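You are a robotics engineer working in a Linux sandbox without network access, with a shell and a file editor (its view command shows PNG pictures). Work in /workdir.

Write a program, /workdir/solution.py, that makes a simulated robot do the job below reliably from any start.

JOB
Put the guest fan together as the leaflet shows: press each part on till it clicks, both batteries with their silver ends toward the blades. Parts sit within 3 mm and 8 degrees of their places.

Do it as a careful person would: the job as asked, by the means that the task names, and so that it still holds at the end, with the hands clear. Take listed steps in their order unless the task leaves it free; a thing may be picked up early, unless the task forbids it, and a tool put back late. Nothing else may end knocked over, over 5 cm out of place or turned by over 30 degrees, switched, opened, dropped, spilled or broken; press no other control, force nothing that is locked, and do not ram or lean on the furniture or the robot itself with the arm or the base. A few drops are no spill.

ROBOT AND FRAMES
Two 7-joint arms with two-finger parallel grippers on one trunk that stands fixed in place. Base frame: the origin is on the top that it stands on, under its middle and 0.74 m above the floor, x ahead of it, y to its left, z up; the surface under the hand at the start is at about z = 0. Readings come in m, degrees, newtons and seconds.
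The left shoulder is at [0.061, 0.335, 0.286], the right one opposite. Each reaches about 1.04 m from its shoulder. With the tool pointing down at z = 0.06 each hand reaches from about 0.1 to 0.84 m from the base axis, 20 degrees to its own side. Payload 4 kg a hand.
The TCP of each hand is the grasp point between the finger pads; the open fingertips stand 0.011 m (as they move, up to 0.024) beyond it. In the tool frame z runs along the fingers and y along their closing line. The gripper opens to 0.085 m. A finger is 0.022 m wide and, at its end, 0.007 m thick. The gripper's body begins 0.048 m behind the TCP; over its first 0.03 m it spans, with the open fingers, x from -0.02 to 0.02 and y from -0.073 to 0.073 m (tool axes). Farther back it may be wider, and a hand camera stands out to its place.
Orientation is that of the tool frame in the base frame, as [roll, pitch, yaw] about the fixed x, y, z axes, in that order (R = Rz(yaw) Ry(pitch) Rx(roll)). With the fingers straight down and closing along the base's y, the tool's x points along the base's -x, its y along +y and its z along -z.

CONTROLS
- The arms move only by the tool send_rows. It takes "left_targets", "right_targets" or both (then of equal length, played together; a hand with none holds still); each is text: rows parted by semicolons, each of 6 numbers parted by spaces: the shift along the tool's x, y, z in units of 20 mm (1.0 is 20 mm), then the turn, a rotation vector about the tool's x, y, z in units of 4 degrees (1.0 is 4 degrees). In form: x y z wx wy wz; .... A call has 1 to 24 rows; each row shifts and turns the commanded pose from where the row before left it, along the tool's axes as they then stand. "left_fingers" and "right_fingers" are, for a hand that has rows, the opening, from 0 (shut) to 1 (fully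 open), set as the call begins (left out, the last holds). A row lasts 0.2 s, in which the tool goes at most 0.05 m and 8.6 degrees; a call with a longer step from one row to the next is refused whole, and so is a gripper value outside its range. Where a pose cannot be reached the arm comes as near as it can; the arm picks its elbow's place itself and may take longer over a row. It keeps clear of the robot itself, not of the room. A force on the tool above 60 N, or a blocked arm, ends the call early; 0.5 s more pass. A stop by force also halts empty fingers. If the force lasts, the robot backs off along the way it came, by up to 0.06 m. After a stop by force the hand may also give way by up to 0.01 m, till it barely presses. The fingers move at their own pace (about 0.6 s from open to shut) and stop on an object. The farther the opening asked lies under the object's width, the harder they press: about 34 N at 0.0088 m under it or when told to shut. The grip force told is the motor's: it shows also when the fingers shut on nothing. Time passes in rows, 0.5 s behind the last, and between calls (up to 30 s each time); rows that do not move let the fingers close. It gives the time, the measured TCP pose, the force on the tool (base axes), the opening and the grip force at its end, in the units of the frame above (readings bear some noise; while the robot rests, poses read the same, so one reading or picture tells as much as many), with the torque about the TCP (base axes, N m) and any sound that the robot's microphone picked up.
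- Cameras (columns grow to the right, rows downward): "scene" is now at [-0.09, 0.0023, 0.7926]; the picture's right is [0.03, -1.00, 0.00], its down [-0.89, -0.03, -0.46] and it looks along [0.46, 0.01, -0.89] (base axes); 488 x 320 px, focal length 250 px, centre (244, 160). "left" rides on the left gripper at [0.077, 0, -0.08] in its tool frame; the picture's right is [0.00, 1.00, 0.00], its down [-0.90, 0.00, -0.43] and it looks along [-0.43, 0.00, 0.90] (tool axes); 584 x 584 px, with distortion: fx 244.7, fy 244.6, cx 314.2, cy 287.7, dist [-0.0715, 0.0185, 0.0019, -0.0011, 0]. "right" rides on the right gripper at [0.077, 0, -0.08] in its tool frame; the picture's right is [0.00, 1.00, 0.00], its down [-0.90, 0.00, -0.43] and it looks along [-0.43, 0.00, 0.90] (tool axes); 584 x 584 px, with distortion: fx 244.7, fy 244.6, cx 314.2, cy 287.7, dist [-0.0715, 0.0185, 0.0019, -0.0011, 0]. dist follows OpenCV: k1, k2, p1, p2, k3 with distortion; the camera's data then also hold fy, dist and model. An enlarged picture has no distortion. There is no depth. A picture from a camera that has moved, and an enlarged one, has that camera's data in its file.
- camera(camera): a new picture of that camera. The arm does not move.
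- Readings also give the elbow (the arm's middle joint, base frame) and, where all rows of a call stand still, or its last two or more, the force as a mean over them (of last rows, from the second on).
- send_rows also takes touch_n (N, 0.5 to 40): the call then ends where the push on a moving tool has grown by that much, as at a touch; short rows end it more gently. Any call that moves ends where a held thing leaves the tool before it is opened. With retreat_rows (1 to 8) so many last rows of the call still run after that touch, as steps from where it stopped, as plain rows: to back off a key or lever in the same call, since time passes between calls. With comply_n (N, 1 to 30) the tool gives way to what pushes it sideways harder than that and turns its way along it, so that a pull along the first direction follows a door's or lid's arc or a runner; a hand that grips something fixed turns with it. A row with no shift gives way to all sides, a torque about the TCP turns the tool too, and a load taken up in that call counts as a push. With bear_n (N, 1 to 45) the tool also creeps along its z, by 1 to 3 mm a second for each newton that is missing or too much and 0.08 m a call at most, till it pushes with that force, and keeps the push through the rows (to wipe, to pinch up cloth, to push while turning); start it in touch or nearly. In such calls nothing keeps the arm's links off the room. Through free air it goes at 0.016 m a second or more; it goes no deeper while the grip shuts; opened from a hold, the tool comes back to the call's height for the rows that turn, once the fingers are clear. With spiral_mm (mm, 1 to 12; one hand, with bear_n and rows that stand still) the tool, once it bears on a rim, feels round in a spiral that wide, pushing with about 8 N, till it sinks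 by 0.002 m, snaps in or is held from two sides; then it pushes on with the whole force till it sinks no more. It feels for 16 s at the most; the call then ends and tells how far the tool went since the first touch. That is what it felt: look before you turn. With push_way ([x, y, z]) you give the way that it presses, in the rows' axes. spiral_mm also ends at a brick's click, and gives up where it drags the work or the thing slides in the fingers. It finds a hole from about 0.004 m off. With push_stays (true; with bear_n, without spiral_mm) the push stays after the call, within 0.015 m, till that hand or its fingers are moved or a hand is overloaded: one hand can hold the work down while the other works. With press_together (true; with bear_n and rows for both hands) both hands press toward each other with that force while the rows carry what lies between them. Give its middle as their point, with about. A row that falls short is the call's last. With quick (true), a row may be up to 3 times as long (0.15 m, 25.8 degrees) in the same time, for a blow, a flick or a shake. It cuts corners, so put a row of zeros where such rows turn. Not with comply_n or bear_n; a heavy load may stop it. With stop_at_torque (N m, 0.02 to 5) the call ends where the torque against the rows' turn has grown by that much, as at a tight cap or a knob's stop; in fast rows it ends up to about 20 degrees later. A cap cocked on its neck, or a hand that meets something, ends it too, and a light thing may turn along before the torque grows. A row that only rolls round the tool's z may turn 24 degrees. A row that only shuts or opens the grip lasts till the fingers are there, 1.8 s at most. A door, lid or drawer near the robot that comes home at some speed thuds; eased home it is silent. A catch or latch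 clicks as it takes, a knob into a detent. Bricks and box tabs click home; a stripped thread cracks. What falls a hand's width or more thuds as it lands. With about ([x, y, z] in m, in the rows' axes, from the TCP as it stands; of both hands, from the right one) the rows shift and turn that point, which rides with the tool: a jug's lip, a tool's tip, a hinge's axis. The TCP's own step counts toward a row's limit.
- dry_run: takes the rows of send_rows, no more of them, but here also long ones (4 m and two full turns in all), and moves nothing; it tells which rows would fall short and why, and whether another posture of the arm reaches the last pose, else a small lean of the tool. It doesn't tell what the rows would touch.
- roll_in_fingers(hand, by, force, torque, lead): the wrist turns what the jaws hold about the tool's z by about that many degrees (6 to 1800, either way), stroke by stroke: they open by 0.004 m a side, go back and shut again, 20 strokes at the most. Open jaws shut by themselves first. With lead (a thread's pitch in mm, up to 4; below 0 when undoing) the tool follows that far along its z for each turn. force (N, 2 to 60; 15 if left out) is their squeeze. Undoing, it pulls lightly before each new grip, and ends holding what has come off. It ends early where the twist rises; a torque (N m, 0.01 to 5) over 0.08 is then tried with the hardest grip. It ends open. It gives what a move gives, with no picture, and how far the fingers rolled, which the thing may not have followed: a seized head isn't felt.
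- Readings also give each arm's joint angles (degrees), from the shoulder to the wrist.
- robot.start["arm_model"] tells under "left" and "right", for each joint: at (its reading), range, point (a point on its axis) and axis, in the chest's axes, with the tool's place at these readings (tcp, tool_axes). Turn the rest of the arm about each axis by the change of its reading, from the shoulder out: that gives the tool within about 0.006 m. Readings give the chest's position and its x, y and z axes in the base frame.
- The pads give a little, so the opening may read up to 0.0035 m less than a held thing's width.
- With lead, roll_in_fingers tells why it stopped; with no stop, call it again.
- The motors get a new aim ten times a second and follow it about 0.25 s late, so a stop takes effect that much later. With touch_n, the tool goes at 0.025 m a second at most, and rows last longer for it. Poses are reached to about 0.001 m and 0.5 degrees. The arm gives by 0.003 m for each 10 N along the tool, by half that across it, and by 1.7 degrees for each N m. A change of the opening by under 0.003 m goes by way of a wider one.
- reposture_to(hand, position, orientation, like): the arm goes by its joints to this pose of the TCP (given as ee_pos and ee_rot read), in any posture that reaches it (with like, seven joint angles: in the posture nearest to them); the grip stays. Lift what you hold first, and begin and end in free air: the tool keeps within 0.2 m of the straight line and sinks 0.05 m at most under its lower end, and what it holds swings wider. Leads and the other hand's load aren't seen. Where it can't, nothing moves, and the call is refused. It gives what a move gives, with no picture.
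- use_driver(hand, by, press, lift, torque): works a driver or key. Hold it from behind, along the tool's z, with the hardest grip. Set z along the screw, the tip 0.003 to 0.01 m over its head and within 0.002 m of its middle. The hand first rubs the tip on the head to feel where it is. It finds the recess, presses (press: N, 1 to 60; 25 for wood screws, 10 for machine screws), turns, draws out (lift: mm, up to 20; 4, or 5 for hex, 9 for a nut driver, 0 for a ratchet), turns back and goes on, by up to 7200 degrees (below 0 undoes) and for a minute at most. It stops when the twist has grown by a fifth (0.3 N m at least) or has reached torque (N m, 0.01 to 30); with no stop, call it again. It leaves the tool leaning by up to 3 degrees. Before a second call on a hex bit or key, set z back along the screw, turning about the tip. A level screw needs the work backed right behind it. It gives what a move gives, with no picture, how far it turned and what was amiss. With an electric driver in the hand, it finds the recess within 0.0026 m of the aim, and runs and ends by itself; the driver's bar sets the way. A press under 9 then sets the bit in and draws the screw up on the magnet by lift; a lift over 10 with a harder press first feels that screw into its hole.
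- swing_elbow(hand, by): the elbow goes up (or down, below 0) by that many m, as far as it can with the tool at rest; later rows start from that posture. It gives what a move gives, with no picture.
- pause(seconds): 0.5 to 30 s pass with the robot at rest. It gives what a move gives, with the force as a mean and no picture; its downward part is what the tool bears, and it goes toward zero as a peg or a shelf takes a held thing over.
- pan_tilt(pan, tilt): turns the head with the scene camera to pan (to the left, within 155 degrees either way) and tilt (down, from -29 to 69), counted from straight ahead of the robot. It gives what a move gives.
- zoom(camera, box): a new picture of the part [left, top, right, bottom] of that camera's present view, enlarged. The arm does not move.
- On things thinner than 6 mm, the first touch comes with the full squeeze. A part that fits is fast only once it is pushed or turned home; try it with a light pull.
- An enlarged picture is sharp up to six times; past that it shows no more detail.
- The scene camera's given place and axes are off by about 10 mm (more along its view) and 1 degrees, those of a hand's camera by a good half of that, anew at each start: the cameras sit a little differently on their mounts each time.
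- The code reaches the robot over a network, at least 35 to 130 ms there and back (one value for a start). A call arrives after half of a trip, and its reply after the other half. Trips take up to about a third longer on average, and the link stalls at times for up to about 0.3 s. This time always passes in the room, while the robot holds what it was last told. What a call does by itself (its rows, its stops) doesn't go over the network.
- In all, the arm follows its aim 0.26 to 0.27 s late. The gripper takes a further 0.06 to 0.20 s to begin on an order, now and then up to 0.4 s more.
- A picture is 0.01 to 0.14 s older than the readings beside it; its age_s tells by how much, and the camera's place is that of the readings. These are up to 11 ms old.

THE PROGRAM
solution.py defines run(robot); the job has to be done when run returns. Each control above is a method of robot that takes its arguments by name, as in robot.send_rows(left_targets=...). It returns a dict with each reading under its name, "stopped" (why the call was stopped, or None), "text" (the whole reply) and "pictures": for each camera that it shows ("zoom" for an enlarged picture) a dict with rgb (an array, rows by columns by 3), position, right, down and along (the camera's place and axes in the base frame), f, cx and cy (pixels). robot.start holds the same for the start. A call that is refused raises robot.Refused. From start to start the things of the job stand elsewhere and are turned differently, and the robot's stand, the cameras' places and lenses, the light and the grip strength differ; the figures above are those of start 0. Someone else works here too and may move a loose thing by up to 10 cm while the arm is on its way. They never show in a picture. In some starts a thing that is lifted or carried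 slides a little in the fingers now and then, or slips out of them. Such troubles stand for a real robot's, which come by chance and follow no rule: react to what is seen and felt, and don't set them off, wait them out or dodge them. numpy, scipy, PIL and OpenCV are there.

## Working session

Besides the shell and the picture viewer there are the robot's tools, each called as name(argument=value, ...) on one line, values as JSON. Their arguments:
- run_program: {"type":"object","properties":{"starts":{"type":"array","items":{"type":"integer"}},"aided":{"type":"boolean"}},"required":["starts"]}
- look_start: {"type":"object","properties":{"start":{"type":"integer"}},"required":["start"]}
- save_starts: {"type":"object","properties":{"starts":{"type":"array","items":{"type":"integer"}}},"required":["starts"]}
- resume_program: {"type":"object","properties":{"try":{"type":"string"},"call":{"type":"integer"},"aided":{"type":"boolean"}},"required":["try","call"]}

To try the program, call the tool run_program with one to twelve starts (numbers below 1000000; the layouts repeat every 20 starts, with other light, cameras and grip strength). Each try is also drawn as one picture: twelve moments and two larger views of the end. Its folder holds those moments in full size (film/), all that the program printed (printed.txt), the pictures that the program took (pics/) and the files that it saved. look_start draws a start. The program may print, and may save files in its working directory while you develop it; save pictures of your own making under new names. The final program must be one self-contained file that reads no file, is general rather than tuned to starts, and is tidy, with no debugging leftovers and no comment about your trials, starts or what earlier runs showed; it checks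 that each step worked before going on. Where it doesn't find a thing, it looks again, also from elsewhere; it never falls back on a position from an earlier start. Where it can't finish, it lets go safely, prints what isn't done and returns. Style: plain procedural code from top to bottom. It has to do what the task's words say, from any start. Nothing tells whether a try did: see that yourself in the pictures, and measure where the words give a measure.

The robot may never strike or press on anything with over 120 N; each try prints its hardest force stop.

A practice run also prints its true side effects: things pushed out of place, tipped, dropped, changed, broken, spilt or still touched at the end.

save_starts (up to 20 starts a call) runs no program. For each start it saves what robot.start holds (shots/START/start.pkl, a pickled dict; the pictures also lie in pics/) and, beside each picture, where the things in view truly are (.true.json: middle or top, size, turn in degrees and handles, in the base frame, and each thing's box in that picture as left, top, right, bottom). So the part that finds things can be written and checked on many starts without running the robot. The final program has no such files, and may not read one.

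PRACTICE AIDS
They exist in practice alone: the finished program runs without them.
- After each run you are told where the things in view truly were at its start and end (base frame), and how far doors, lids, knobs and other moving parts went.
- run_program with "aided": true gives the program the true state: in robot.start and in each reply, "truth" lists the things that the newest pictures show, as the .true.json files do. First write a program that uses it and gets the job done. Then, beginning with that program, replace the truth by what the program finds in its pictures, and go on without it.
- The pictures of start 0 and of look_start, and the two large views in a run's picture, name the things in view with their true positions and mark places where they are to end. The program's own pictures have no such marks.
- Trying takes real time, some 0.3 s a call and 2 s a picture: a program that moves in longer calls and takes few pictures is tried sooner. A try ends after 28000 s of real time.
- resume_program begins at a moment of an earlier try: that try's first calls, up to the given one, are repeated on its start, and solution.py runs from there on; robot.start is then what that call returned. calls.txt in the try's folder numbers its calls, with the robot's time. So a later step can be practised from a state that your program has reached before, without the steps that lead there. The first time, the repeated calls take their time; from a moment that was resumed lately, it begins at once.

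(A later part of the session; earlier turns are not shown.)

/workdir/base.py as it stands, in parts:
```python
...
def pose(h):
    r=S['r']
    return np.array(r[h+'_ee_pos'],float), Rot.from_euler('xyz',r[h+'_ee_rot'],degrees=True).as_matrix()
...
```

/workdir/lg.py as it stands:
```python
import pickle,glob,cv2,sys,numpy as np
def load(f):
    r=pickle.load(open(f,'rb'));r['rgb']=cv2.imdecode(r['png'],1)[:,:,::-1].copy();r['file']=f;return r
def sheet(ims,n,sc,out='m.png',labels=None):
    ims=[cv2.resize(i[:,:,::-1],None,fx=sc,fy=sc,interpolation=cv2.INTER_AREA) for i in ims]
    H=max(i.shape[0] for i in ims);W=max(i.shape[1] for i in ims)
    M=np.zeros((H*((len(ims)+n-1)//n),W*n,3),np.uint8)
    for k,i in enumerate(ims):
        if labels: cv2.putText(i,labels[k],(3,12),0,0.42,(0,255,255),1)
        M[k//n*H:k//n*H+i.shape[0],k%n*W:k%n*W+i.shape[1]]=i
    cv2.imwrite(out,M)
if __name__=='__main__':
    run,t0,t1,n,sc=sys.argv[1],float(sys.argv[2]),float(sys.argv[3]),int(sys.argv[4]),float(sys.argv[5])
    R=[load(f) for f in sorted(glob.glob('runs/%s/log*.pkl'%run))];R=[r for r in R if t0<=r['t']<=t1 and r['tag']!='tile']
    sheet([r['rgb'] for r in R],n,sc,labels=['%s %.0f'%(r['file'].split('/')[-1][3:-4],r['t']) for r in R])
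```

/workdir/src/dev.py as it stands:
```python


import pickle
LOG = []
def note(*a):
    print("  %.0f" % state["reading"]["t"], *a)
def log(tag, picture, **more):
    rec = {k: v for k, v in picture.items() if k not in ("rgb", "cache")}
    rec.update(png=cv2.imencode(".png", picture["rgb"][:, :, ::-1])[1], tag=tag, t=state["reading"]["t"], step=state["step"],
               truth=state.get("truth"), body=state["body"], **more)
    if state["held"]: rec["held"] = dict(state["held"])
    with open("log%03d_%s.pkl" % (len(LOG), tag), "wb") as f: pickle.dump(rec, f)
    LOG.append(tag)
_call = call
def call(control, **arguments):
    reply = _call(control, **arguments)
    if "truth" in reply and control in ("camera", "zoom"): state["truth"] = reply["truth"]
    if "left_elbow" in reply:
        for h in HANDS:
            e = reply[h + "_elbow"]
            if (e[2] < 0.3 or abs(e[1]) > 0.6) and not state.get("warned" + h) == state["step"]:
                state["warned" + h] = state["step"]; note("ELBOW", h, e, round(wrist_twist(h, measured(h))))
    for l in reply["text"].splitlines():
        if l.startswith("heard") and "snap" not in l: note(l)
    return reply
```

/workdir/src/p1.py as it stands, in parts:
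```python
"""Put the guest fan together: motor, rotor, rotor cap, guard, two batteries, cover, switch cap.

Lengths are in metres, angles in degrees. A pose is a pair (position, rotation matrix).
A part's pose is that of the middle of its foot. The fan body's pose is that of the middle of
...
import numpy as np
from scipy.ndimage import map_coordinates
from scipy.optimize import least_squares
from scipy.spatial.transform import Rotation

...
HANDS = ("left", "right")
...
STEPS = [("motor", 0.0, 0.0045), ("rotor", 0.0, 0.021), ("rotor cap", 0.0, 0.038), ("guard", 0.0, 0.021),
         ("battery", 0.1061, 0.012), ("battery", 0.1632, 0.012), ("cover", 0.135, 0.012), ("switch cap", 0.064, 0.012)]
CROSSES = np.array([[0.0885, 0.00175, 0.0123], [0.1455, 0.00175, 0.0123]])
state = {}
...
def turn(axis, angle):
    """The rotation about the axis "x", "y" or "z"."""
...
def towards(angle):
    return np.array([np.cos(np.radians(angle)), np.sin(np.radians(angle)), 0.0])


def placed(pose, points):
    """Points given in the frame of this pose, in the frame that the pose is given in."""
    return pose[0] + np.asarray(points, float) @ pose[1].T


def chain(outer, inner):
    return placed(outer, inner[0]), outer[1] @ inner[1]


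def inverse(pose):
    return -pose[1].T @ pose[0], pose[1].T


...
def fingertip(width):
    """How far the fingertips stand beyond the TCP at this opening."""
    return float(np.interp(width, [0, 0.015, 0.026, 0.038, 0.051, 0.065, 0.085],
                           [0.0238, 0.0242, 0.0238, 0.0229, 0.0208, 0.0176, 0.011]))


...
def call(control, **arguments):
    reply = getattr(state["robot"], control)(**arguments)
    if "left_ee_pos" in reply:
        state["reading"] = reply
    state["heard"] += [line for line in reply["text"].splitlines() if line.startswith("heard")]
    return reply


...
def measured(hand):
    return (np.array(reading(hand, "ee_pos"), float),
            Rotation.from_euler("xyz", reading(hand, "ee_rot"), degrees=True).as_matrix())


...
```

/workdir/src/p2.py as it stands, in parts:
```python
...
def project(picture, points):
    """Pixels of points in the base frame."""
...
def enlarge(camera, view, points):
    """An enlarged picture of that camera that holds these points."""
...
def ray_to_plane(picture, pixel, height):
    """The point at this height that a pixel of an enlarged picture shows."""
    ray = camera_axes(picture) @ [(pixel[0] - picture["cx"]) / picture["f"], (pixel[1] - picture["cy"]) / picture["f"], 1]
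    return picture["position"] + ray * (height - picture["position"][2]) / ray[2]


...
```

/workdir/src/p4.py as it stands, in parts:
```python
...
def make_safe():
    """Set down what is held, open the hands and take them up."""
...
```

```bash
cd /workdir && awk '$2>222 && $2<345' runs/022_start49/calls.txt | awk '{printf "%s:%s:%s  ",$1,$2,substr($4,1,4)}'; echo; python - <<'EOF'
from lg import *
R=[load(f) for f in sorted(glob.glob('runs/022_start49/log*.pkl'))]
R=[r for r in R if 225<=r['t']<=372 and r['tag'] in('held','part')]
sheet([r['rgb'] for r in R],6,0.4,labels=['%s %.0f w%.1f'%(r['file'].split('/')[-1][3:-4],r['t'],r['opening']*1e3) for r in R])
EOF
```

```text
168:225.8:send  169:225.8:zoom  170:227.2:send  171:227.3:zoom  172:228.2:send  173:230.2:send  174:231.0:send  175:231.8:send  176:233.8:send  177:235.3:send  178:235.4:zoom  179:238.0:send  180:238.1:zoom  181:238.2:zoom  182:239.0:send  183:241.0:send  184:241.1:zoom  185:241.2:zoom  186:242.0:send  187:242.8:send  188:243.6:send  189:244.4:send  190:245.2:send  191:246.0:send  192:246.8:send  193:249.8:send  194:250.8:send  195:251.7:send  196:252.7:send  197:253.7:send  198:254.7:send  199:255.7:send  200:256.7:send  201:257.5:send  202:259.7:send  203:261.1:send  204:261.9:send  205:264.4:send  206:266.8:send  207:268.7:repo  208:274.3:send  209:277.6:send  210:277.8:zoom  211:279.2:send  212:279.2:zoom  213:280.1:send  214:282.1:send  215:283.1:send  216:283.9:send  217:284.7:send  218:285.5:send  219:287.3:send  220:289.4:send  221:291.4:send  222:292.7:send  223:295.9:send  224:298.5:send  225:302.1:repo  226:303.2:pan_  227:303.2:came  228:303.3:zoom  229:303.4:zoom  230:303.5:zoom  231:303.6:zoom  232:303.7:zoom  233:303.8:zoom  234:310.0:send  235:313.6:send  236:313.6:zoom  237:315.1:send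  238:315.1:zoom  239:316.0:send  240:318.1:send  241:318.8:send  242:319.6:send  243:320.4:send  244:322.4:send  245:324.2:send  246:324.3:zoom  247:328.8:send  248:330.8:send  249:333.0:send  250:334.8:send  251:337.2:send  252:340.0:repo  253:341.1:pan_  254:341.2:came  255:341.3:zoom  256:341.4:zoom  257:341.5:zoom  258:341.6:zoom  259:341.7:zoom  260:341.8:zoom  
```

View /workdir/m.png

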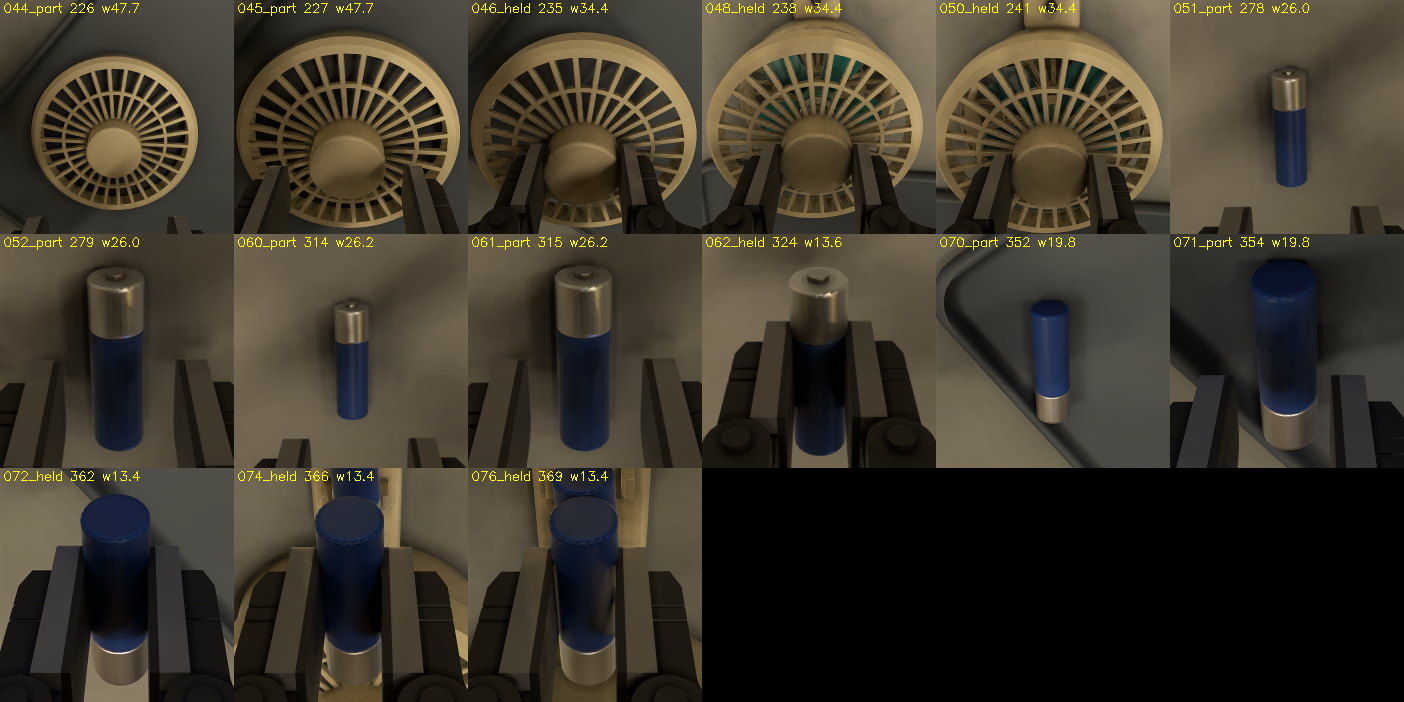

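```bash
cd /workdir && cat > src/x6.py <<'EOF'

def run(robot):
    state.update(robot=robot, reading=robot.start, heard=[], parked=dict.fromkeys(HANDS, False), leaflet=None, body=None, things=[], held=None, failed=[], step=0, mounts={})
    state["aim"] = {hand: measured(hand) for hand in HANDS}
    make_safe()
    call("pan_tilt", pan=0, tilt=62)
    view = call("camera", camera="scene")["pictures"]["scene"]; log("wide", view)
    xs=np.linspace(0.03,0.65,4);ys=np.linspace(-0.62,0.62,5)
    for i in range(3):
        for j in range(4):
            log("tile", enlarge("scene", view, np.array([[x, y, 0.012] for x in (xs[i] - .01, xs[i+1] + .01) for y in (ys[j] - .01, ys[j+1] + .01)])))
EOF
cat src/p1.py src/p2.py src/p3b.py src/p4.py src/dev.py src/aid.py src/x6.py > solution.py
cat > src/p3.py <<'EOF'


# ---------------------------------------------------------------- shapes

def circle(radius, height, count=48):
    angles = np.arange(count) * 2 * np.pi / count
    return np.c_[radius * np.cos(angles), radius * np.sin(angles), np.full(count, float(height))]


def lathe(*profile):
    """The corners of a round solid with this outline of (radius, height)."""
    return np.concatenate([circle(radius, height) for radius, height in profile])


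def slab(x0, x1, half_width, height, radius):
    """The corners of a level rectangle that is rounded by radius."""
    centres = [(x1 - radius, half_width - radius), (x0 + radius, half_width - radius),
               (x0 + radius, radius - half_width), (x1 - radius, radius - half_width)]
    return np.array([[x, y, height] + radius * towards(90 * i + angle)
                     for i, (x, y) in enumerate(centres) for angle in (0, 22.5, 45, 67.5, 90)])


def along_edges(starts, ends, spacing):
    """Points along these edges, their directions and the number of each one's edge."""
    lengths = np.linalg.norm(ends - starts, axis=1)
    counts = np.maximum(1, np.round(lengths / spacing)).astype(int)
    edge = np.repeat(np.arange(len(starts)), counts)
    share = (np.arange(len(edge)) - np.repeat(np.cumsum(counts) - counts, counts) + 0.5) / counts[edge]
    return starts[edge] + share[:, None] * (ends - starts)[edge], ((ends - starts) / lengths[:, None])[edge], edge


def outline(corners, spacing=2.0):
    """Points in m along a closed outline given in mm."""
    return along_edges(corners, np.roll(corners, -1, axis=0), spacing)[0] / 1000


def shape(solids, lines=(), spacing=1.0):
    """The edges of convex solids and of closed lines drawn on them, all given in mm."""
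    rows, planes = [], []
    for corners in solids:
        hull = ConvexHull(corners)
        planes.append(np.unique(hull.equations.round(6), axis=0) * [1, 1, 1, 0.001])
        face, side = np.nonzero(hull.neighbors > np.arange(len(hull.neighbors))[:, None])
        one, other = hull.equations[face, :3], hull.equations[hull.neighbors[face, side], :3]
        bend = (one * other).sum(1)
        bent = bend < 0.99999
        points, ways, edge = along_edges(corners[hull.simplices[face, (side + 1) % 3]][bent],
                                         corners[hull.simplices[face, (side + 2) % 3]][bent], spacing)
        rows.append(np.c_[points / 1000, ways, one[bent][edge], other[bent][edge], bend[bent][edge] < 0.88])
    for corners in lines:
        points, ways, _ = along_edges(corners, np.roll(corners, -1, axis=0), spacing)
        rows.append(np.c_[points / 1000, ways, np.tile([0, 0, 1, 0, 0, 1, 1], (len(points), 1))])
    rows = np.concatenate(rows)
    return dict(points=rows[:, :3], ways=rows[:, 3:6], faces=rows[:, 6:12].reshape(-1, 2, 3), sharp=rows[:, 12] > 0, planes=planes)


def joined(*pieces):
    """One shape from pairs of a shape and the place of its foot."""
    whole = {key: np.concatenate([piece[key] for piece, _ in pieces]) for key in ("ways", "faces", "sharp")}
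    whole["points"] = np.concatenate([piece["points"] + foot for piece, foot in pieces])
    whole["planes"] = [np.c_[planes[:, :3], planes[:, 3] - planes[:, :3] @ foot] for piece, foot in pieces for planes in piece["planes"]]
    return whole


def battery_piece(*profile):
    return lathe(*profile)[:, [2, 1, 0]] + [0, 0, 7]


def cross_mark(middle):
    arm = np.array([[3.5, -1.2, 0], [3.5, 1.2, 0], [1.2, 1.2, 0]])
    return np.concatenate([arm @ turn("z", angle).T for angle in (0, 90, 180, 270)]) + middle * 1000


SHAPES = {
    "motor": shape([lathe((12, 0), (12, 17.3), (11.3, 18)), lathe((2, 18), (2, 29), (1, 30))]),
    "rotor": shape([lathe((11.9, 0), (11.9, 15), (11, 16)), lathe((2.7, 16), (2.7, 21), (1.6, 22))]),
    "rotor cap": shape([lathe((10.5, 0), (10.5, 9.5), (8.6, 11))]),
    "guard": shape([lathe((55.7, 0), (55.7, 13.2), (53, 16.4)), lathe((17.5, 17), (17.5, 31), (16.5, 32.5))], [circle(48.8, 16.5)], 2.5),
    "battery": shape([battery_piece((6.4, -24.5), (7, -24), (7, -11)), battery_piece((7, -11), (7, 24.5), (6.5, 25))]),
    "cover": shape([np.r_[slab(-62, 62, 14.5, 0, 1.5), slab(-62, 62, 14.5, 17.5, 1.5)]], spacing=1.5),
    "switch cap": shape([lathe((7, 0), (7, 9.8), (4.7, 12))], spacing=0.7),
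    "body": shape([lathe((52, 0), (52, 25), (51, 26.4)), np.r_[slab(45, 197, 14.5, 0, 4), slab(45, 197, 14.5, 12, 4)],
                   lathe((3, 12), (3, 18.8), (1.8, 20)) + [64, 0, 0]], [circle(48.9, 26.4)] + [cross_mark(c) for c in CROSSES], 2.0),
}


def fan_shape(step):
    """The body with the parts on it that change its outline, as it is before this step."""
    fitted = [(SHAPES[kind], np.array([along, 0, height])) for kind, along, height in STEPS[3:step]]
    return joined((SHAPES["body"], np.zeros(3)), *fitted)


def finger_planes(opening):
    """The convex solids of the two fingers and of the gripper's body, in the tool frame, with a little to spare."""
    tip, inner = 1000 * fingertip(opening) + 0.6, 500 * opening - 0.3
    pad = [(12, inner, tip), (12, inner + 9, tip), (13, inner, tip - 40), (13, inner + 20, tip - 40), (12, inner + 17, tip - 8)]
    link = [(15, inner + 2, tip - 36), (15, inner + 30, tip - 30), (21, 10, -60), (21, 75, -60)]
    solids = [[(s * x, side * y, z) for x, y, z in piece for s in (1, -1)] for piece in (pad, link) for side in (1, -1)]
    solids.append([(x, y, z) for x in (-38, 38) for y in (-45, 45) for z in (-47, -120)])
    return [ConvexHull(np.array(solid) / 1000).equations for solid in solids]


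def behind(eye, points, solids):
    """Which points are hidden from the eye by these convex solids."""
    hidden = np.zeros(len(points), bool)
    for planes in solids:
        at_eye, at_point = planes[:, :3] @ eye + planes[:, 3] + 1e-4, points @ planes[:, :3].T + planes[:, 3] + 1e-4
        crossing = at_eye / np.where(abs(at_eye - at_point) < 1e-12, 1e-12, at_eye - at_point)
        enter = np.where(at_point < at_eye, crossing, 0).max(1)
        leave = np.where(at_point < at_eye, 1, np.where(at_eye > 0, -1, crossing)).min(1)
        hidden |= np.maximum(enter, 0) < np.minimum(leave, 1)
    return hidden


def contour(picture, model, pose):
    """The points of a shape at which the picture should show an edge, their pixels and the normals there."""
    eye = placed(inverse(pose), picture["position"])
    facing = (model["faces"] * (eye - model["points"])[:, None]).sum(2) > 0
    shown = np.flatnonzero((facing[:, 0] != facing[:, 1]) | facing[:, 0] & model["sharp"])
    shown = shown[~behind(eye, model["points"][shown], model["planes"])]
    for frame, solids in picture.get("in_front", []):
        shown = shown[~behind(placed(inverse(frame), picture["position"]), placed(chain(inverse(frame), pose), model["points"][shown]), solids)]
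    points = model["points"][shown]
    pixels = project(picture, placed(pose, points))
    ways = project(picture, placed(pose, points + 1e-4 * model["ways"][shown])) - pixels
    normals = ways[:, ::-1] * [1, -1] / np.maximum(np.linalg.norm(ways, axis=1), 1e-9)[:, None]
    inside = (pixels > 3).all(1) & (pixels < np.array(picture["rgb"].shape[1::-1]) - 4).all(1)
    return points[inside], pixels[inside], normals[inside]


# ---------------------------------------------------------------- fitting shapes to pictures

def pixels_per_metre(picture, point):
    return picture["f"] / ((point - picture["position"]) @ picture["along"])


def resampled(picture, point, size):
    """The picture with pixels of at least this size at that point, and with the tensor of its colour gradients."""
    factor = min(1.0, round(1 / (size * pixels_per_metre(picture, point)), 1)) or 0.1
    cache = picture.setdefault("cache", {})
    if factor not in cache:
        rgb = cv2.resize(picture["rgb"].astype(np.float32), None, fx=factor, fy=factor, interpolation=cv2.INTER_AREA)
        shade = cv2.GaussianBlur(np.log(rgb + 12), (0, 0), 0.9)
        gx, gy = (cv2.Sobel(shade, cv2.CV_32F, *order, scale=1 / 8) for order in ((1, 0), (0, 1)))
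        tensor = np.stack([(gx * gx - gy * gy).sum(2), 2 * (gx * gy).sum(2)], -1)
        grain = np.sqrt(np.percentile((gx * gx + gy * gy).sum(2)[rgb.max(2) > 0], 35))
        cache[factor] = dict(rgb=rgb, tensor=tensor, faint=2.5 * grain + 0.006, f=picture["f"] * factor, fy=picture["f"] * factor,
                             cx=(picture["cx"] + 0.5) * factor - 0.5, cy=(picture["cy"] + 0.5) * factor - 0.5)
    return dict(picture, **cache[factor])


def edge_strength(picture, tensor, normals):
    """From 0 to 1: how clear an edge with these normals is where the gradients' tensor has these values."""
    nx, ny = normals[..., 0], normals[..., 1]
    across = np.sqrt(np.maximum(tensor[..., 0] * (nx * nx - ny * ny) + tensor[..., 1] * 2 * nx * ny, 0))
    return across / (across + picture["faint"])


def search(picture, model, pose, reach, turns=(0,), size=0.0005):
    """The pose, within reach on the table and with one of these turns, at which the shape best lies on edges."""
    middle = placed(pose, model["points"].mean(0))
    picture = resampled(picture, middle, size)
    radius = int(np.ceil(reach * pixels_per_metre(picture, middle)))
    angles = np.arange(12) * np.pi / 12
    maps = [np.pad(edge_strength(picture, picture["tensor"], np.array([np.cos(a), np.sin(a)])), radius, mode="constant") for a in angles]
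    best = (0.0, pose)
    for angle in turns:
        turned = (middle + turn("z", angle) @ (pose[0] - middle), turn("z", angle) @ pose[1])
        _, pixels, normals = contour(picture, model, turned)
        total = np.zeros((2 * radius + 1, 2 * radius + 1), np.float32)
        bins = np.round(np.arctan2(normals[:, 1], normals[:, 0]) / np.pi * 12).astype(int) % 12
        for (column, row), k in zip(np.round(pixels).astype(int), bins):
            total += maps[k][row:row + 2 * radius + 1, column:column + 2 * radius + 1]
        row, column = np.unravel_index(total.argmax(), total.shape)
        score = total.max() / max(len(pixels), 20)
        if score > best[0]:
            moved = ray_to_plane(picture, project(picture, middle) + [column - radius, row - radius], middle[2])
            best = (score, (turned[0] + moved - middle, turned[1]))
    return best


def nearest_edges(picture, pixels, normals, window):
    """For each pixel the offset along its normal to the best edge near by, and how clear that edge is."""
    offsets = np.arange(-window - 0.5, window + 0.75, 0.5)
    samples = (pixels[:, None] + normals[:, None] * offsets[None, :, None]).astype(np.float32)
    tensor = cv2.remap(picture["tensor"], samples[..., 0], samples[..., 1], cv2.INTER_CUBIC)
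    strength = edge_strength(picture, tensor, normals[:, None])
    left, here, right = strength[:, :-2], strength[:, 1:-1], strength[:, 2:]
    peaks = here * ((here >= left) & (here > right))
    best = (peaks * (1 - 0.4 * (offsets[1:-1] / window) ** 2)).argmax(1)
    left, here, right, peaks = (a[np.arange(len(best)), best] for a in (left, here, right, peaks))
    return offsets[1:-1][best] + np.clip(0.25 * (right - left) / np.maximum(2 * here - left - right, 1e-6), -0.25, 0.25), peaks


def displaced(pose, change):
    """The pose shifted and turned (in radians) in its own frame."""
    return chain(pose, (change[:3], Rotation.from_rotvec(change[3:]).as_matrix()))


def refine(pictures, model, pose, freedom, size=0.00018):
    """Draw a shape onto the edges of these pictures. Returns its pose and, for each picture, how well it agrees.

    freedom: how far the pose may be off along and about its own axes, in m and degrees.
    """
    spread = np.array(freedom, float) * [1, 1, 1, np.pi / 180, np.pi / 180, np.pi / 180]
    change = np.zeros(6)
    for coarseness, window in ((2, 4), (2, 2.5), (1, 4), (1, 2.5), (1, 2)):
        now, rows, misses, weights, agreement = displaced(pose, change), [], [], [], []
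        for picture in pictures:
            picture = resampled(picture, pose[0], size * coarseness)
            points, pixels, normals = contour(picture, model, now)
            if len(points) < 12:
                agreement.append(0.0)
                continue
            offsets, clarity = nearest_edges(picture, pixels, normals, window)
            nudged = [project(picture, placed(displaced(pose, change + 1e-5 * axis), points)) for axis in np.eye(6)]
            rows.append(np.stack([((other - pixels) * normals).sum(1) / 1e-5 for other in nudged], 1) * spread)
            misses.append(offsets)
            weights.append(clarity ** 2)
            agreement.append(float(np.mean(np.clip(2.5 * clarity - 0.6, 0, 1) * np.exp(-(offsets / 1.6) ** 4))))
        if not rows:
            break
        rows, misses, weights = np.concatenate(rows), np.concatenate(misses), np.concatenate(weights)
        so_far, step = change / np.maximum(spread, 1e-12), np.zeros(6)
        for _ in range(6):
            weighted = rows.T * 0.15 * weights / (1 + ((misses - rows @ step) / (0.35 * window)) ** 2) ** 2
            step = np.linalg.solve(weighted @ rows + np.eye(6), weighted @ misses - so_far)
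        change = change + step * spread
    return displaced(pose, change), agreement
EOF
sed -i 's/^from scipy.ndimage import map_coordinates$//; s/^from scipy.spatial.transform import Rotation$/from scipy.spatial import ConvexHull\nfrom scipy.spatial.transform import Rotation/' src/p1.py && sed -i '/^import numpy as np$/{n;d}' src/p1.py && head -14 src/p1.py
```

```text
"""Put the guest fan together: motor, rotor, rotor cap, guard, two batteries, cover, switch cap.

Lengths are in metres, angles in degrees. A pose is a pair (position, rotation matrix).
A part's pose is that of the middle of its foot. The fan body's pose is that of the middle of
its head, with x along the handle.
"""
import cv2
import numpy as np
from scipy.optimize import least_squares
from scipy.spatial import ConvexHull
from scipy.spatial.transform import Rotation

UP = np.array([0.0, 0.0, 1.0])
HANDS = ("left", "right")
```

run_program(starts=[61,63,64,66,68,70,73,74,75,76,77,78], aided=true)

```text
start 61: the program ran to its end; ended at 21 s after 19 calls; force stops 0; side effects: none; picture: runs/023_start61/film.png
truly, at the start (base frame, m): fan body middle [0.326, 0.059, 0.013], turned -2.0 degrees; fan motor middle [0.209, -0.11, 0.015], turned -151.0 degrees; five-blade rotor middle [0.284, 0.239, 0.016], turned 116.0 degrees; rotor cap middle [0.254, -0.045, 0.006], turned 21.0 degrees; fan guard middle [0.396, 0.313, 0.021], turned -75.0 degrees; blue battery middle [0.314, -0.156, 0.007], turned -122.0 degrees; blue battery middle [0.341, -0.332, 0.012], turned -8.0 degrees; battery cover middle [0.427, -0.345, 0.014], turned 109.0 degrees; switch cap middle [0.198, -0.211, 0.006], turned 142.0 degrees; guest fan leaflet middle [0.645, -0.131, 0.133], turned -87.0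 degrees; fan handle tray middle [0.371, -0.325, 0.006], turned -90.0 degrees; fan head tray middle [0.336, 0.286, 0.006], turned -75.0 degrees
truly, at the end (base frame, m): fan body middle [0.326, 0.059, 0.013], turned -2.0 degrees; fan motor middle [0.209, -0.11, 0.015], turned -151.0 degrees; five-blade rotor middle [0.284, 0.239, 0.016], turned 116.0 degrees; rotor cap middle [0.254, -0.045, 0.006], turned 21.0 degrees; fan guard middle [0.396, 0.313, 0.021], turned -75.0 degrees; blue battery middle [0.314, -0.156, 0.007], turned -122.0 degrees; blue battery middle [0.341, -0.332, 0.012], turned -8.0 degrees; battery cover middle [0.427, -0.345, 0.014], turned 109.0 degrees; switch cap middle [0.198, -0.211, 0.006], turned 142.0 degrees

start 63: the program ran to its end; ended at 23 s after 20 calls; force stops 0; side effects: none; picture: runs/023_start63/film.png
truly, at the start (base frame, m): fan body middle [0.401, -0.129, 0.013], turned -114.0 degrees; fan motor middle [0.17, 0.012, 0.015], turned 4.0 degrees; five-blade rotor middle [0.266, 0.195, 0.016], turned 100.0 degrees; rotor cap middle [0.275, -0.031, 0.006], turned 95.0 degrees; fan guard middle [0.397, 0.252, 0.021], turned -160.0 degrees; blue battery middle [0.315, -0.509, 0.012], turned -19.0 degrees; blue battery middle [0.151, -0.186, 0.007], turned 11.0 degrees; battery cover middle [0.199, -0.336, 0.009], turned -92.0 degrees; switch cap middle [0.271, -0.198, 0.006], turned -141.0 degrees; fan head tray middle [0.347, 0.195, 0.006], turned -80.0 degrees; guest fan leaflet middle [0.654, -0.138, 0.133], turned -90.0 degrees; fan handle tray middle [0.371, -0.425, 0.006], turned -90.0 degrees
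truly, at the end (base frame, m): fan body middle [0.401, -0.129, 0.013], turned -114.0 degrees; fan motor middle [0.17, 0.012, 0.015], turned 4.0 degrees; five-blade rotor middle [0.266, 0.195, 0.016], turned 100.0 degrees; rotor cap middle [0.275, -0.031, 0.006], turned 95.0 degrees; fan guard middle [0.397, 0.252, 0.021], turned -160.0 degrees; blue battery middle [0.315, -0.509, 0.012], turned -19.0 degrees; blue battery middle [0.151, -0.186, 0.007], turned 11.0 degrees; battery cover middle [0.199, -0.336, 0.009], turned -92.0 degrees; switch cap middle [0.271, -0.198, 0.006], turned -141.0 degrees

start 64: the program ran to its end; ended at 22 s after 19 calls; force stops 0; side effects: none; picture: runs/023_start64/film.png
truly, at the start (base frame, m): fan body middle [0.44, -0.006, 0.013], turned -102.0 degrees; fan motor middle [0.261, 0.164, 0.02], turned -45.0 degrees; five-blade rotor middle [0.295, 0.308, 0.016], turned -84.0 degrees; rotor cap middle [0.184, -0.016, 0.006], turned -57.0 degrees; fan guard middle [0.451, 0.232, 0.021], turned -103.0 degrees; blue battery middle [0.196, -0.076, 0.007], turned -95.0 degrees; blue battery middle [0.351, -0.374, 0.012], turned 33.0 degrees; battery cover middle [0.323, -0.268, 0.014], turned 178.0 degrees; switch cap middle [0.334, -0.22, 0.011], turned -51.0 degrees; fan handle tray middle [0.346, -0.328, 0.006], turned -87.0 degrees; guest fan leaflet middle [0.653, -0.045, 0.133], turned -89.0 degrees; fan head tray middle [0.366, 0.278, 0.006], turned -84.0 degrees
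truly, at the end (base frame, m): fan body middle [0.44, -0.006, 0.013], turned -102.0 degrees; fan motor middle [0.261, 0.164, 0.02], turned -45.0 degrees; five-blade rotor middle [0.295, 0.308, 0.016], turned -84.0 degrees; rotor cap middle [0.184, -0.016, 0.006], turned -57.0 degrees; fan guard middle [0.451, 0.232, 0.021], turned -103.0 degrees; blue battery middle [0.196, -0.076, 0.007], turned -95.0 degrees; blue battery middle [0.351, -0.374, 0.012], turned 33.0 degrees; battery cover middle [0.323, -0.268, 0.014], turned 178.0 degrees; switch cap middle [0.334, -0.22, 0.011], turned -51.0 degrees

start 66: the program ran to its end; ended at 21 s after 19 calls; force stops 0; side effects: none; picture: runs/023_start66/film.png
truly, at the start (base frame, m): fan body middle [0.377, -0.026, 0.013], turned 89.0 degrees; fan motor middle [0.185, -0.027, 0.015], turned 124.0 degrees; five-blade rotor middle [0.274, 0.251, 0.016], turned 145.0 degrees; rotor cap middle [0.513, 0.005, 0.006], turned -174.0 degrees; fan guard middle [0.422, 0.287, 0.021], turned -89.0 degrees; blue battery middle [0.486, -0.081, 0.007], turned -46.0 degrees; blue battery middle [0.297, -0.073, 0.007], turned -90.0 degrees; battery cover middle [0.455, -0.289, 0.014], turned -85.0 degrees; switch cap middle [0.202, -0.24, 0.006], turned -44.0 degrees; fan head tray middle [0.357, 0.275, 0.006], turned -89.0 degrees; guest fan leaflet middle [0.648, -0.096, 0.133], turned -90.0 degrees; fan handle tray middle [0.376, -0.333, 0.006], turned -91.0 degrees
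truly, at the end (base frame, m): fan body middle [0.377, -0.026, 0.013], turned 89.0 degrees; fan motor middle [0.185, -0.027, 0.015], turned 124.0 degrees; five-blade rotor middle [0.274, 0.251, 0.016], turned 145.0 degrees; rotor cap middle [0.513, 0.005, 0.006], turned -174.0 degrees; fan guard middle [0.422, 0.287, 0.021], turned -89.0 degrees; blue battery middle [0.486, -0.081, 0.007], turned -46.0 degrees; blue battery middle [0.297, -0.073, 0.007], turned -90.0 degrees; battery cover middle [0.455, -0.289, 0.014], turned -85.0 degrees; switch cap middle [0.202, -0.24, 0.006], turned -44.0 degrees

start 68: the program ran to its end; ended at 21 s after 19 calls; force stops 0; side effects: none; picture: runs/023_start68/film.png
truly, at the start (base frame, m): fan body middle [0.347, -0.019, 0.013], turned -84.0 degrees; fan motor middle [0.45, -0.014, 0.015], turned -168.0 degrees; five-blade rotor middle [0.244, 0.331, 0.016], turned -23.0 degrees; rotor cap middle [0.165, -0.136, 0.006], turned -135.0 degrees; fan guard middle [0.377, 0.287, 0.021], turned -179.0 degrees; blue battery middle [0.329, -0.252, 0.012], turned 179.0 degrees; blue battery middle [0.24, -0.12, 0.007], turned -122.0 degrees; battery cover middle [0.456, -0.339, 0.014], turned 105.0 degrees; switch cap middle [0.407, -0.345, 0.011], turned 125.0 degrees; fan head tray middle [0.33, 0.289, 0.006], turned -95.0 degrees; guest fan leaflet middle [0.644, 0.022, 0.133], turned -85.0 degrees; fan handle tray middle [0.34, -0.33, 0.006], turned -77.0 degrees
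truly, at the end (base frame, m): fan body middle [0.347, -0.019, 0.013], turned -84.0 degrees; fan motor middle [0.45, -0.014, 0.015], turned -168.0 degrees; five-blade rotor middle [0.244, 0.331, 0.016], turned -23.0 degrees; rotor cap middle [0.165, -0.136, 0.006], turned -135.0 degrees; fan guard middle [0.377, 0.287, 0.021], turned -179.0 degrees; blue battery middle [0.329, -0.252, 0.012], turned 179.0 degrees; blue battery middle [0.24, -0.12, 0.007], turned -122.0 degrees; battery cover middle [0.456, -0.339, 0.014], turned 105.0 degrees; switch cap middle [0.407, -0.345, 0.011], turned 125.0 degrees

start 70: the program ran to its end; ended at 21 s after 19 calls; force stops 0; side effects: none; picture: runs/023_start70/film.png
truly, at the start (base frame, m): fan body middle [0.293, 0.057, 0.013], turned -165.0 degrees; fan motor middle [0.476, 0.21, 0.015], turned -89.0 degrees; five-blade rotor middle [0.291, 0.393, 0.016], turned 117.0 degrees; rotor cap middle [0.328, 0.228, 0.006], turned -154.0 degrees; fan guard middle [0.424, 0.405, 0.021], turned -86.0 degrees; blue battery middle [0.247, -0.078, 0.007], turned -6.0 degrees; blue battery middle [0.47, -0.141, 0.012], turned -1.0 degrees; battery cover middle [0.424, -0.257, 0.014], turned 1.0 degrees; switch cap middle [0.387, -0.331, 0.011], turned 157.0 degrees; fan head tray middle [0.36, 0.39, 0.006], turned -86.0 degrees; fan handle tray middle [0.371, -0.225, 0.006], turned -90.0 degrees; guest fan leaflet middle [0.668, 0.07, 0.133], turned -89.0 degrees
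truly, at the end (base frame, m): fan body middle [0.293, 0.057, 0.013], turned -165.0 degrees; fan motor middle [0.476, 0.21, 0.015], turned -89.0 degrees; five-blade rotor middle [0.291, 0.393, 0.016], turned 117.0 degrees; rotor cap middle [0.328, 0.228, 0.006], turned -154.0 degrees; fan guard middle [0.424, 0.405, 0.021], turned -86.0 degrees; blue battery middle [0.247, -0.078, 0.007], turned -6.0 degrees; blue battery middle [0.47, -0.141, 0.012], turned -1.0 degrees; battery cover middle [0.424, -0.257, 0.014], turned 1.0 degrees; switch cap middle [0.387, -0.331, 0.011], turned 157.0 degrees

start 73: the program ran to its end; ended at 20 s after 18 calls; force stops 0; side effects: none; picture: runs/023_start73/film.png
truly, at the start (base frame, m): fan body middle [0.29, -0.011, 0.013], turned -82.0 degrees; fan motor middle [0.186, 0.108, 0.015], turned 176.0 degrees; five-blade rotor middle [0.216, 0.373, 0.016], turned 42.0 degrees; rotor cap middle [0.1, 0.176, 0.006], turned -159.0 degrees; fan guard middle [0.356, 0.343, 0.021], turned 12.0 degrees; blue battery middle [0.413, -0.091, 0.007], turned -24.0 degrees; blue battery middle [0.194, -0.291, 0.012], turned 100.0 degrees; battery cover middle [0.34, -0.338, 0.014], turned 88.0 degrees; switch cap middle [0.192, -0.057, 0.006], turned 179.0 degrees; guest fan leaflet middle [0.606, 0.077, 0.133], turned -94.0 degrees; fan head tray middle [0.302, 0.314, 0.006], turned -90.0 degrees; fan handle tray middle [0.31, -0.31, 0.006], turned -84.0 degrees
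truly, at the end (base frame, m): fan body middle [0.29, -0.011, 0.013], turned -82.0 degrees; fan motor middle [0.186, 0.108, 0.015], turned 176.0 degrees; five-blade rotor middle [0.216, 0.373, 0.016], turned 42.0 degrees; rotor cap middle [0.1, 0.176, 0.006], turned -159.0 degrees; fan guard middle [0.356, 0.343, 0.021], turned 12.0 degrees; blue battery middle [0.413, -0.091, 0.007], turned -24.0 degrees; blue battery middle [0.194, -0.291, 0.012], turned 100.0 degrees; battery cover middle [0.34, -0.338, 0.014], turned 88.0 degrees; switch cap middle [0.192, -0.057, 0.006], turned 179.0 degrees

start 74: the program ran to its end; ended at 21 s after 20 calls; force stops 0; side effects: none; picture: runs/023_start74/film.png
truly, at the start (base frame, m): fan body middle [0.385, -0.005, 0.013], turned -52.0 degrees; fan motor middle [0.365, 0.355, 0.02], turned -70.0 degrees; five-blade rotor middle [0.278, 0.309, 0.016], turned -83.0 degrees; rotor cap middle [0.221, 0.012, 0.006], turned 65.0 degrees; fan guard middle [0.401, 0.245, 0.021], turned 95.0 degrees; blue battery middle [0.228, -0.299, 0.012], turned 17.0 degrees; blue battery middle [0.201, -0.049, 0.007], turned -136.0 degrees; battery cover middle [0.368, -0.415, 0.014], turned 124.0 degrees; switch cap middle [0.393, -0.301, 0.011], turned -35.0 degrees; guest fan leaflet middle [0.652, -0.02, 0.133], turned -94.0 degrees; fan head tray middle [0.35, 0.28, 0.006], turned -83.0 degrees; fan handle tray middle [0.331, -0.342, 0.006], turned -111.0 degrees
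truly, at the end (base frame, m): fan body middle [0.385, -0.005, 0.013], turned -52.0 degrees; fan motor middle [0.365, 0.355, 0.02], turned -70.0 degrees; five-blade rotor middle [0.278, 0.309, 0.016], turned -83.0 degrees; rotor cap middle [0.221, 0.012, 0.006], turned 65.0 degrees; fan guard middle [0.401, 0.245, 0.021], turned 95.0 degrees; blue battery middle [0.228, -0.299, 0.012], turned 17.0 degrees; blue battery middle [0.201, -0.049, 0.007], turned -136.0 degrees; battery cover middle [0.368, -0.415, 0.014], turned 124.0 degrees; switch cap middle [0.393, -0.301, 0.011], turned -35.0 degrees

start 75: the program ran to its end; ended at 21 s after 19 calls; force stops 0; side effects: none; picture: runs/023_start75/film.png
truly, at the start (base frame, m): fan body middle [0.251, 0.058, 0.013], turned -80.0 degrees; fan motor middle [0.282, 0.266, 0.02], turned 172.0 degrees; five-blade rotor middle [0.249, 0.373, 0.016], turned -89.0 degrees; rotor cap middle [0.276, 0.309, 0.011], turned 86.0 degrees; fan guard middle [0.392, 0.293, 0.021], turned 26.0 degrees; blue battery middle [0.25, -0.238, 0.012], turned -8.0 degrees; blue battery middle [0.137, -0.191, 0.007], turned 77.0 degrees; battery cover middle [0.395, -0.237, 0.014], turned 136.0 degrees; switch cap middle [0.168, -0.32, 0.006], turned -83.0 degrees; guest fan leaflet middle [0.615, 0.047, 0.133], turned -91.0 degrees; fan head tray middle [0.318, 0.337, 0.006], turned -89.0 degrees; fan handle tray middle [0.321, -0.225, 0.006], turned -90.0 degrees
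truly, at the end (base frame, m): fan body middle [0.251, 0.058, 0.013], turned -80.0 degrees; fan motor middle [0.282, 0.266, 0.02], turned 172.0 degrees; five-blade rotor middle [0.249, 0.373, 0.016], turned -89.0 degrees; rotor cap middle [0.276, 0.309, 0.011], turned 86.0 degrees; fan guard middle [0.392, 0.293, 0.021], turned 26.0 degrees; blue battery middle [0.25, -0.238, 0.012], turned -8.0 degrees; blue battery middle [0.137, -0.191, 0.007], turned 77.0 degrees; battery cover middle [0.395, -0.237, 0.014], turned 136.0 degrees; switch cap middle [0.168, -0.32, 0.006], turned -83.0 degrees

start 76: the program ran to its end; ended at 20 s after 18 calls; force stops 0; side effects: none; picture: runs/023_start76/film.png
truly, at the start (base frame, m): fan body middle [0.334, 0.065, 0.013], turned -95.0 degrees; fan motor middle [0.214, 0.171, 0.015], turned -100.0 degrees; five-blade rotor middle [0.274, 0.295, 0.016], turned 96.0 degrees; rotor cap middle [0.435, 0.109, 0.006], turned 178.0 degrees; fan guard middle [0.415, 0.322, 0.021], turned 11.0 degrees; blue battery middle [0.504, -0.006, 0.007], turned -47.0 degrees; blue battery middle [0.229, -0.087, 0.007], turned 9.0 degrees; battery cover middle [0.403, -0.214, 0.014], turned -87.0 degrees; switch cap middle [0.26, -0.311, 0.011], turned -164.0 degrees; fan head tray middle [0.338, 0.342, 0.006], turned -87.0 degrees; fan handle tray middle [0.334, -0.237, 0.006], turned -87.0 degrees; guest fan leaflet middle [0.655, 0.07, 0.133], turned -85.0 degrees
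truly, at the end (base frame, m): fan body middle [0.334, 0.065, 0.013], turned -95.0 degrees; fan motor middle [0.214, 0.171, 0.015], turned -100.0 degrees; five-blade rotor middle [0.274, 0.295, 0.016], turned 96.0 degrees; rotor cap middle [0.435, 0.109, 0.006], turned 178.0 degrees; fan guard middle [0.415, 0.322, 0.021], turned 11.0 degrees; blue battery middle [0.504, -0.006, 0.007], turned -47.0 degrees; blue battery middle [0.229, -0.087, 0.007], turned 9.0 degrees; battery cover middle [0.403, -0.214, 0.014], turned -87.0 degrees; switch cap middle [0.26, -0.311, 0.011], turned -164.0 degrees

start 77: the program ran to its end; ended at 21 s after 18 calls; force stops 0; side effects: none; picture: runs/023_start77/film.png
truly, at the start (base frame, m): fan body middle [0.324, 0.049, 0.013], turned -88.0 degrees; fan motor middle [0.121, 0.099, 0.015], turned 146.0 degrees; five-blade rotor middle [0.252, 0.334, 0.016], turned -44.0 degrees; rotor cap middle [0.178, 0.181, 0.006], turned -60.0 degrees; fan guard middle [0.39, 0.356, 0.021], turned -94.0 degrees; blue battery middle [0.421, -0.235, 0.012], turned 54.0 degrees; blue battery middle [0.146, -0.195, 0.007], turned -9.0 degrees; battery cover middle [0.126, -0.057, 0.009], turned -145.0 degrees; switch cap middle [0.385, -0.347, 0.011], turned -138.0 degrees; fan head tray middle [0.325, 0.35, 0.006], turned -94.0 degrees; guest fan leaflet middle [0.59, -0.005, 0.133], turned -91.0 degrees; fan handle tray middle [0.329, -0.242, 0.006], turned -90.0 degrees
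truly, at the end (base frame, m): fan body middle [0.324, 0.049, 0.013], turned -88.0 degrees; fan motor middle [0.121, 0.099, 0.015], turned 146.0 degrees; five-blade rotor middle [0.252, 0.334, 0.016], turned -44.0 degrees; rotor cap middle [0.178, 0.181, 0.006], turned -60.0 degrees; fan guard middle [0.39, 0.356, 0.021], turned -94.0 degrees; blue battery middle [0.421, -0.235, 0.012], turned 54.0 degrees; blue battery middle [0.146, -0.195, 0.007], turned -9.0 degrees; battery cover middle [0.126, -0.057, 0.009], turned -145.0 degrees; switch cap middle [0.385, -0.347, 0.011], turned -138.0 degrees

start 78: the program ran to its end; ended at 22 s after 19 calls; force stops 0; side effects: none; picture: runs/023_start78/film.png
truly, at the start (base frame, m): fan body middle [0.356, 0.031, 0.013], turned -89.0 degrees; fan motor middle [0.459, 0.227, 0.02], turned 80.0 degrees; five-blade rotor middle [0.217, 0.09, 0.011], turned 82.0 degrees; rotor cap middle [0.22, 0.178, 0.006], turned 20.0 degrees; fan guard middle [0.439, 0.347, 0.021], turned 9.0 degrees; blue battery middle [0.252, -0.036, 0.007], turned -30.0 degrees; blue battery middle [0.433, -0.208, 0.012], turned -99.0 degrees; battery cover middle [0.394, -0.335, 0.014], turned -58.0 degrees; switch cap middle [0.275, -0.396, 0.011], turned 91.0 degrees; fan handle tray middle [0.332, -0.288, 0.006], turned -84.0 degrees; fan head tray middle [0.376, 0.298, 0.006], turned -91.0 degrees; guest fan leaflet middle [0.659, 0.016, 0.133], turned -91.0 degrees
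truly, at the end (base frame, m): fan body middle [0.356, 0.031, 0.013], turned -89.0 degrees; fan motor middle [0.459, 0.227, 0.02], turned 80.0 degrees; five-blade rotor middle [0.217, 0.09, 0.011], turned 82.0 degrees; rotor cap middle [0.22, 0.178, 0.006], turned 20.0 degrees; fan guard middle [0.439, 0.347, 0.021], turned 9.0 degrees; blue battery middle [0.252, -0.036, 0.007], turned -30.0 degrees; blue battery middle [0.433, -0.208, 0.012], turned -99.0 degrees; battery cover middle [0.394, -0.335, 0.014], turned -58.0 degrees; switch cap middle [0.275, -0.396, 0.011], turned 91.0 degrees
```

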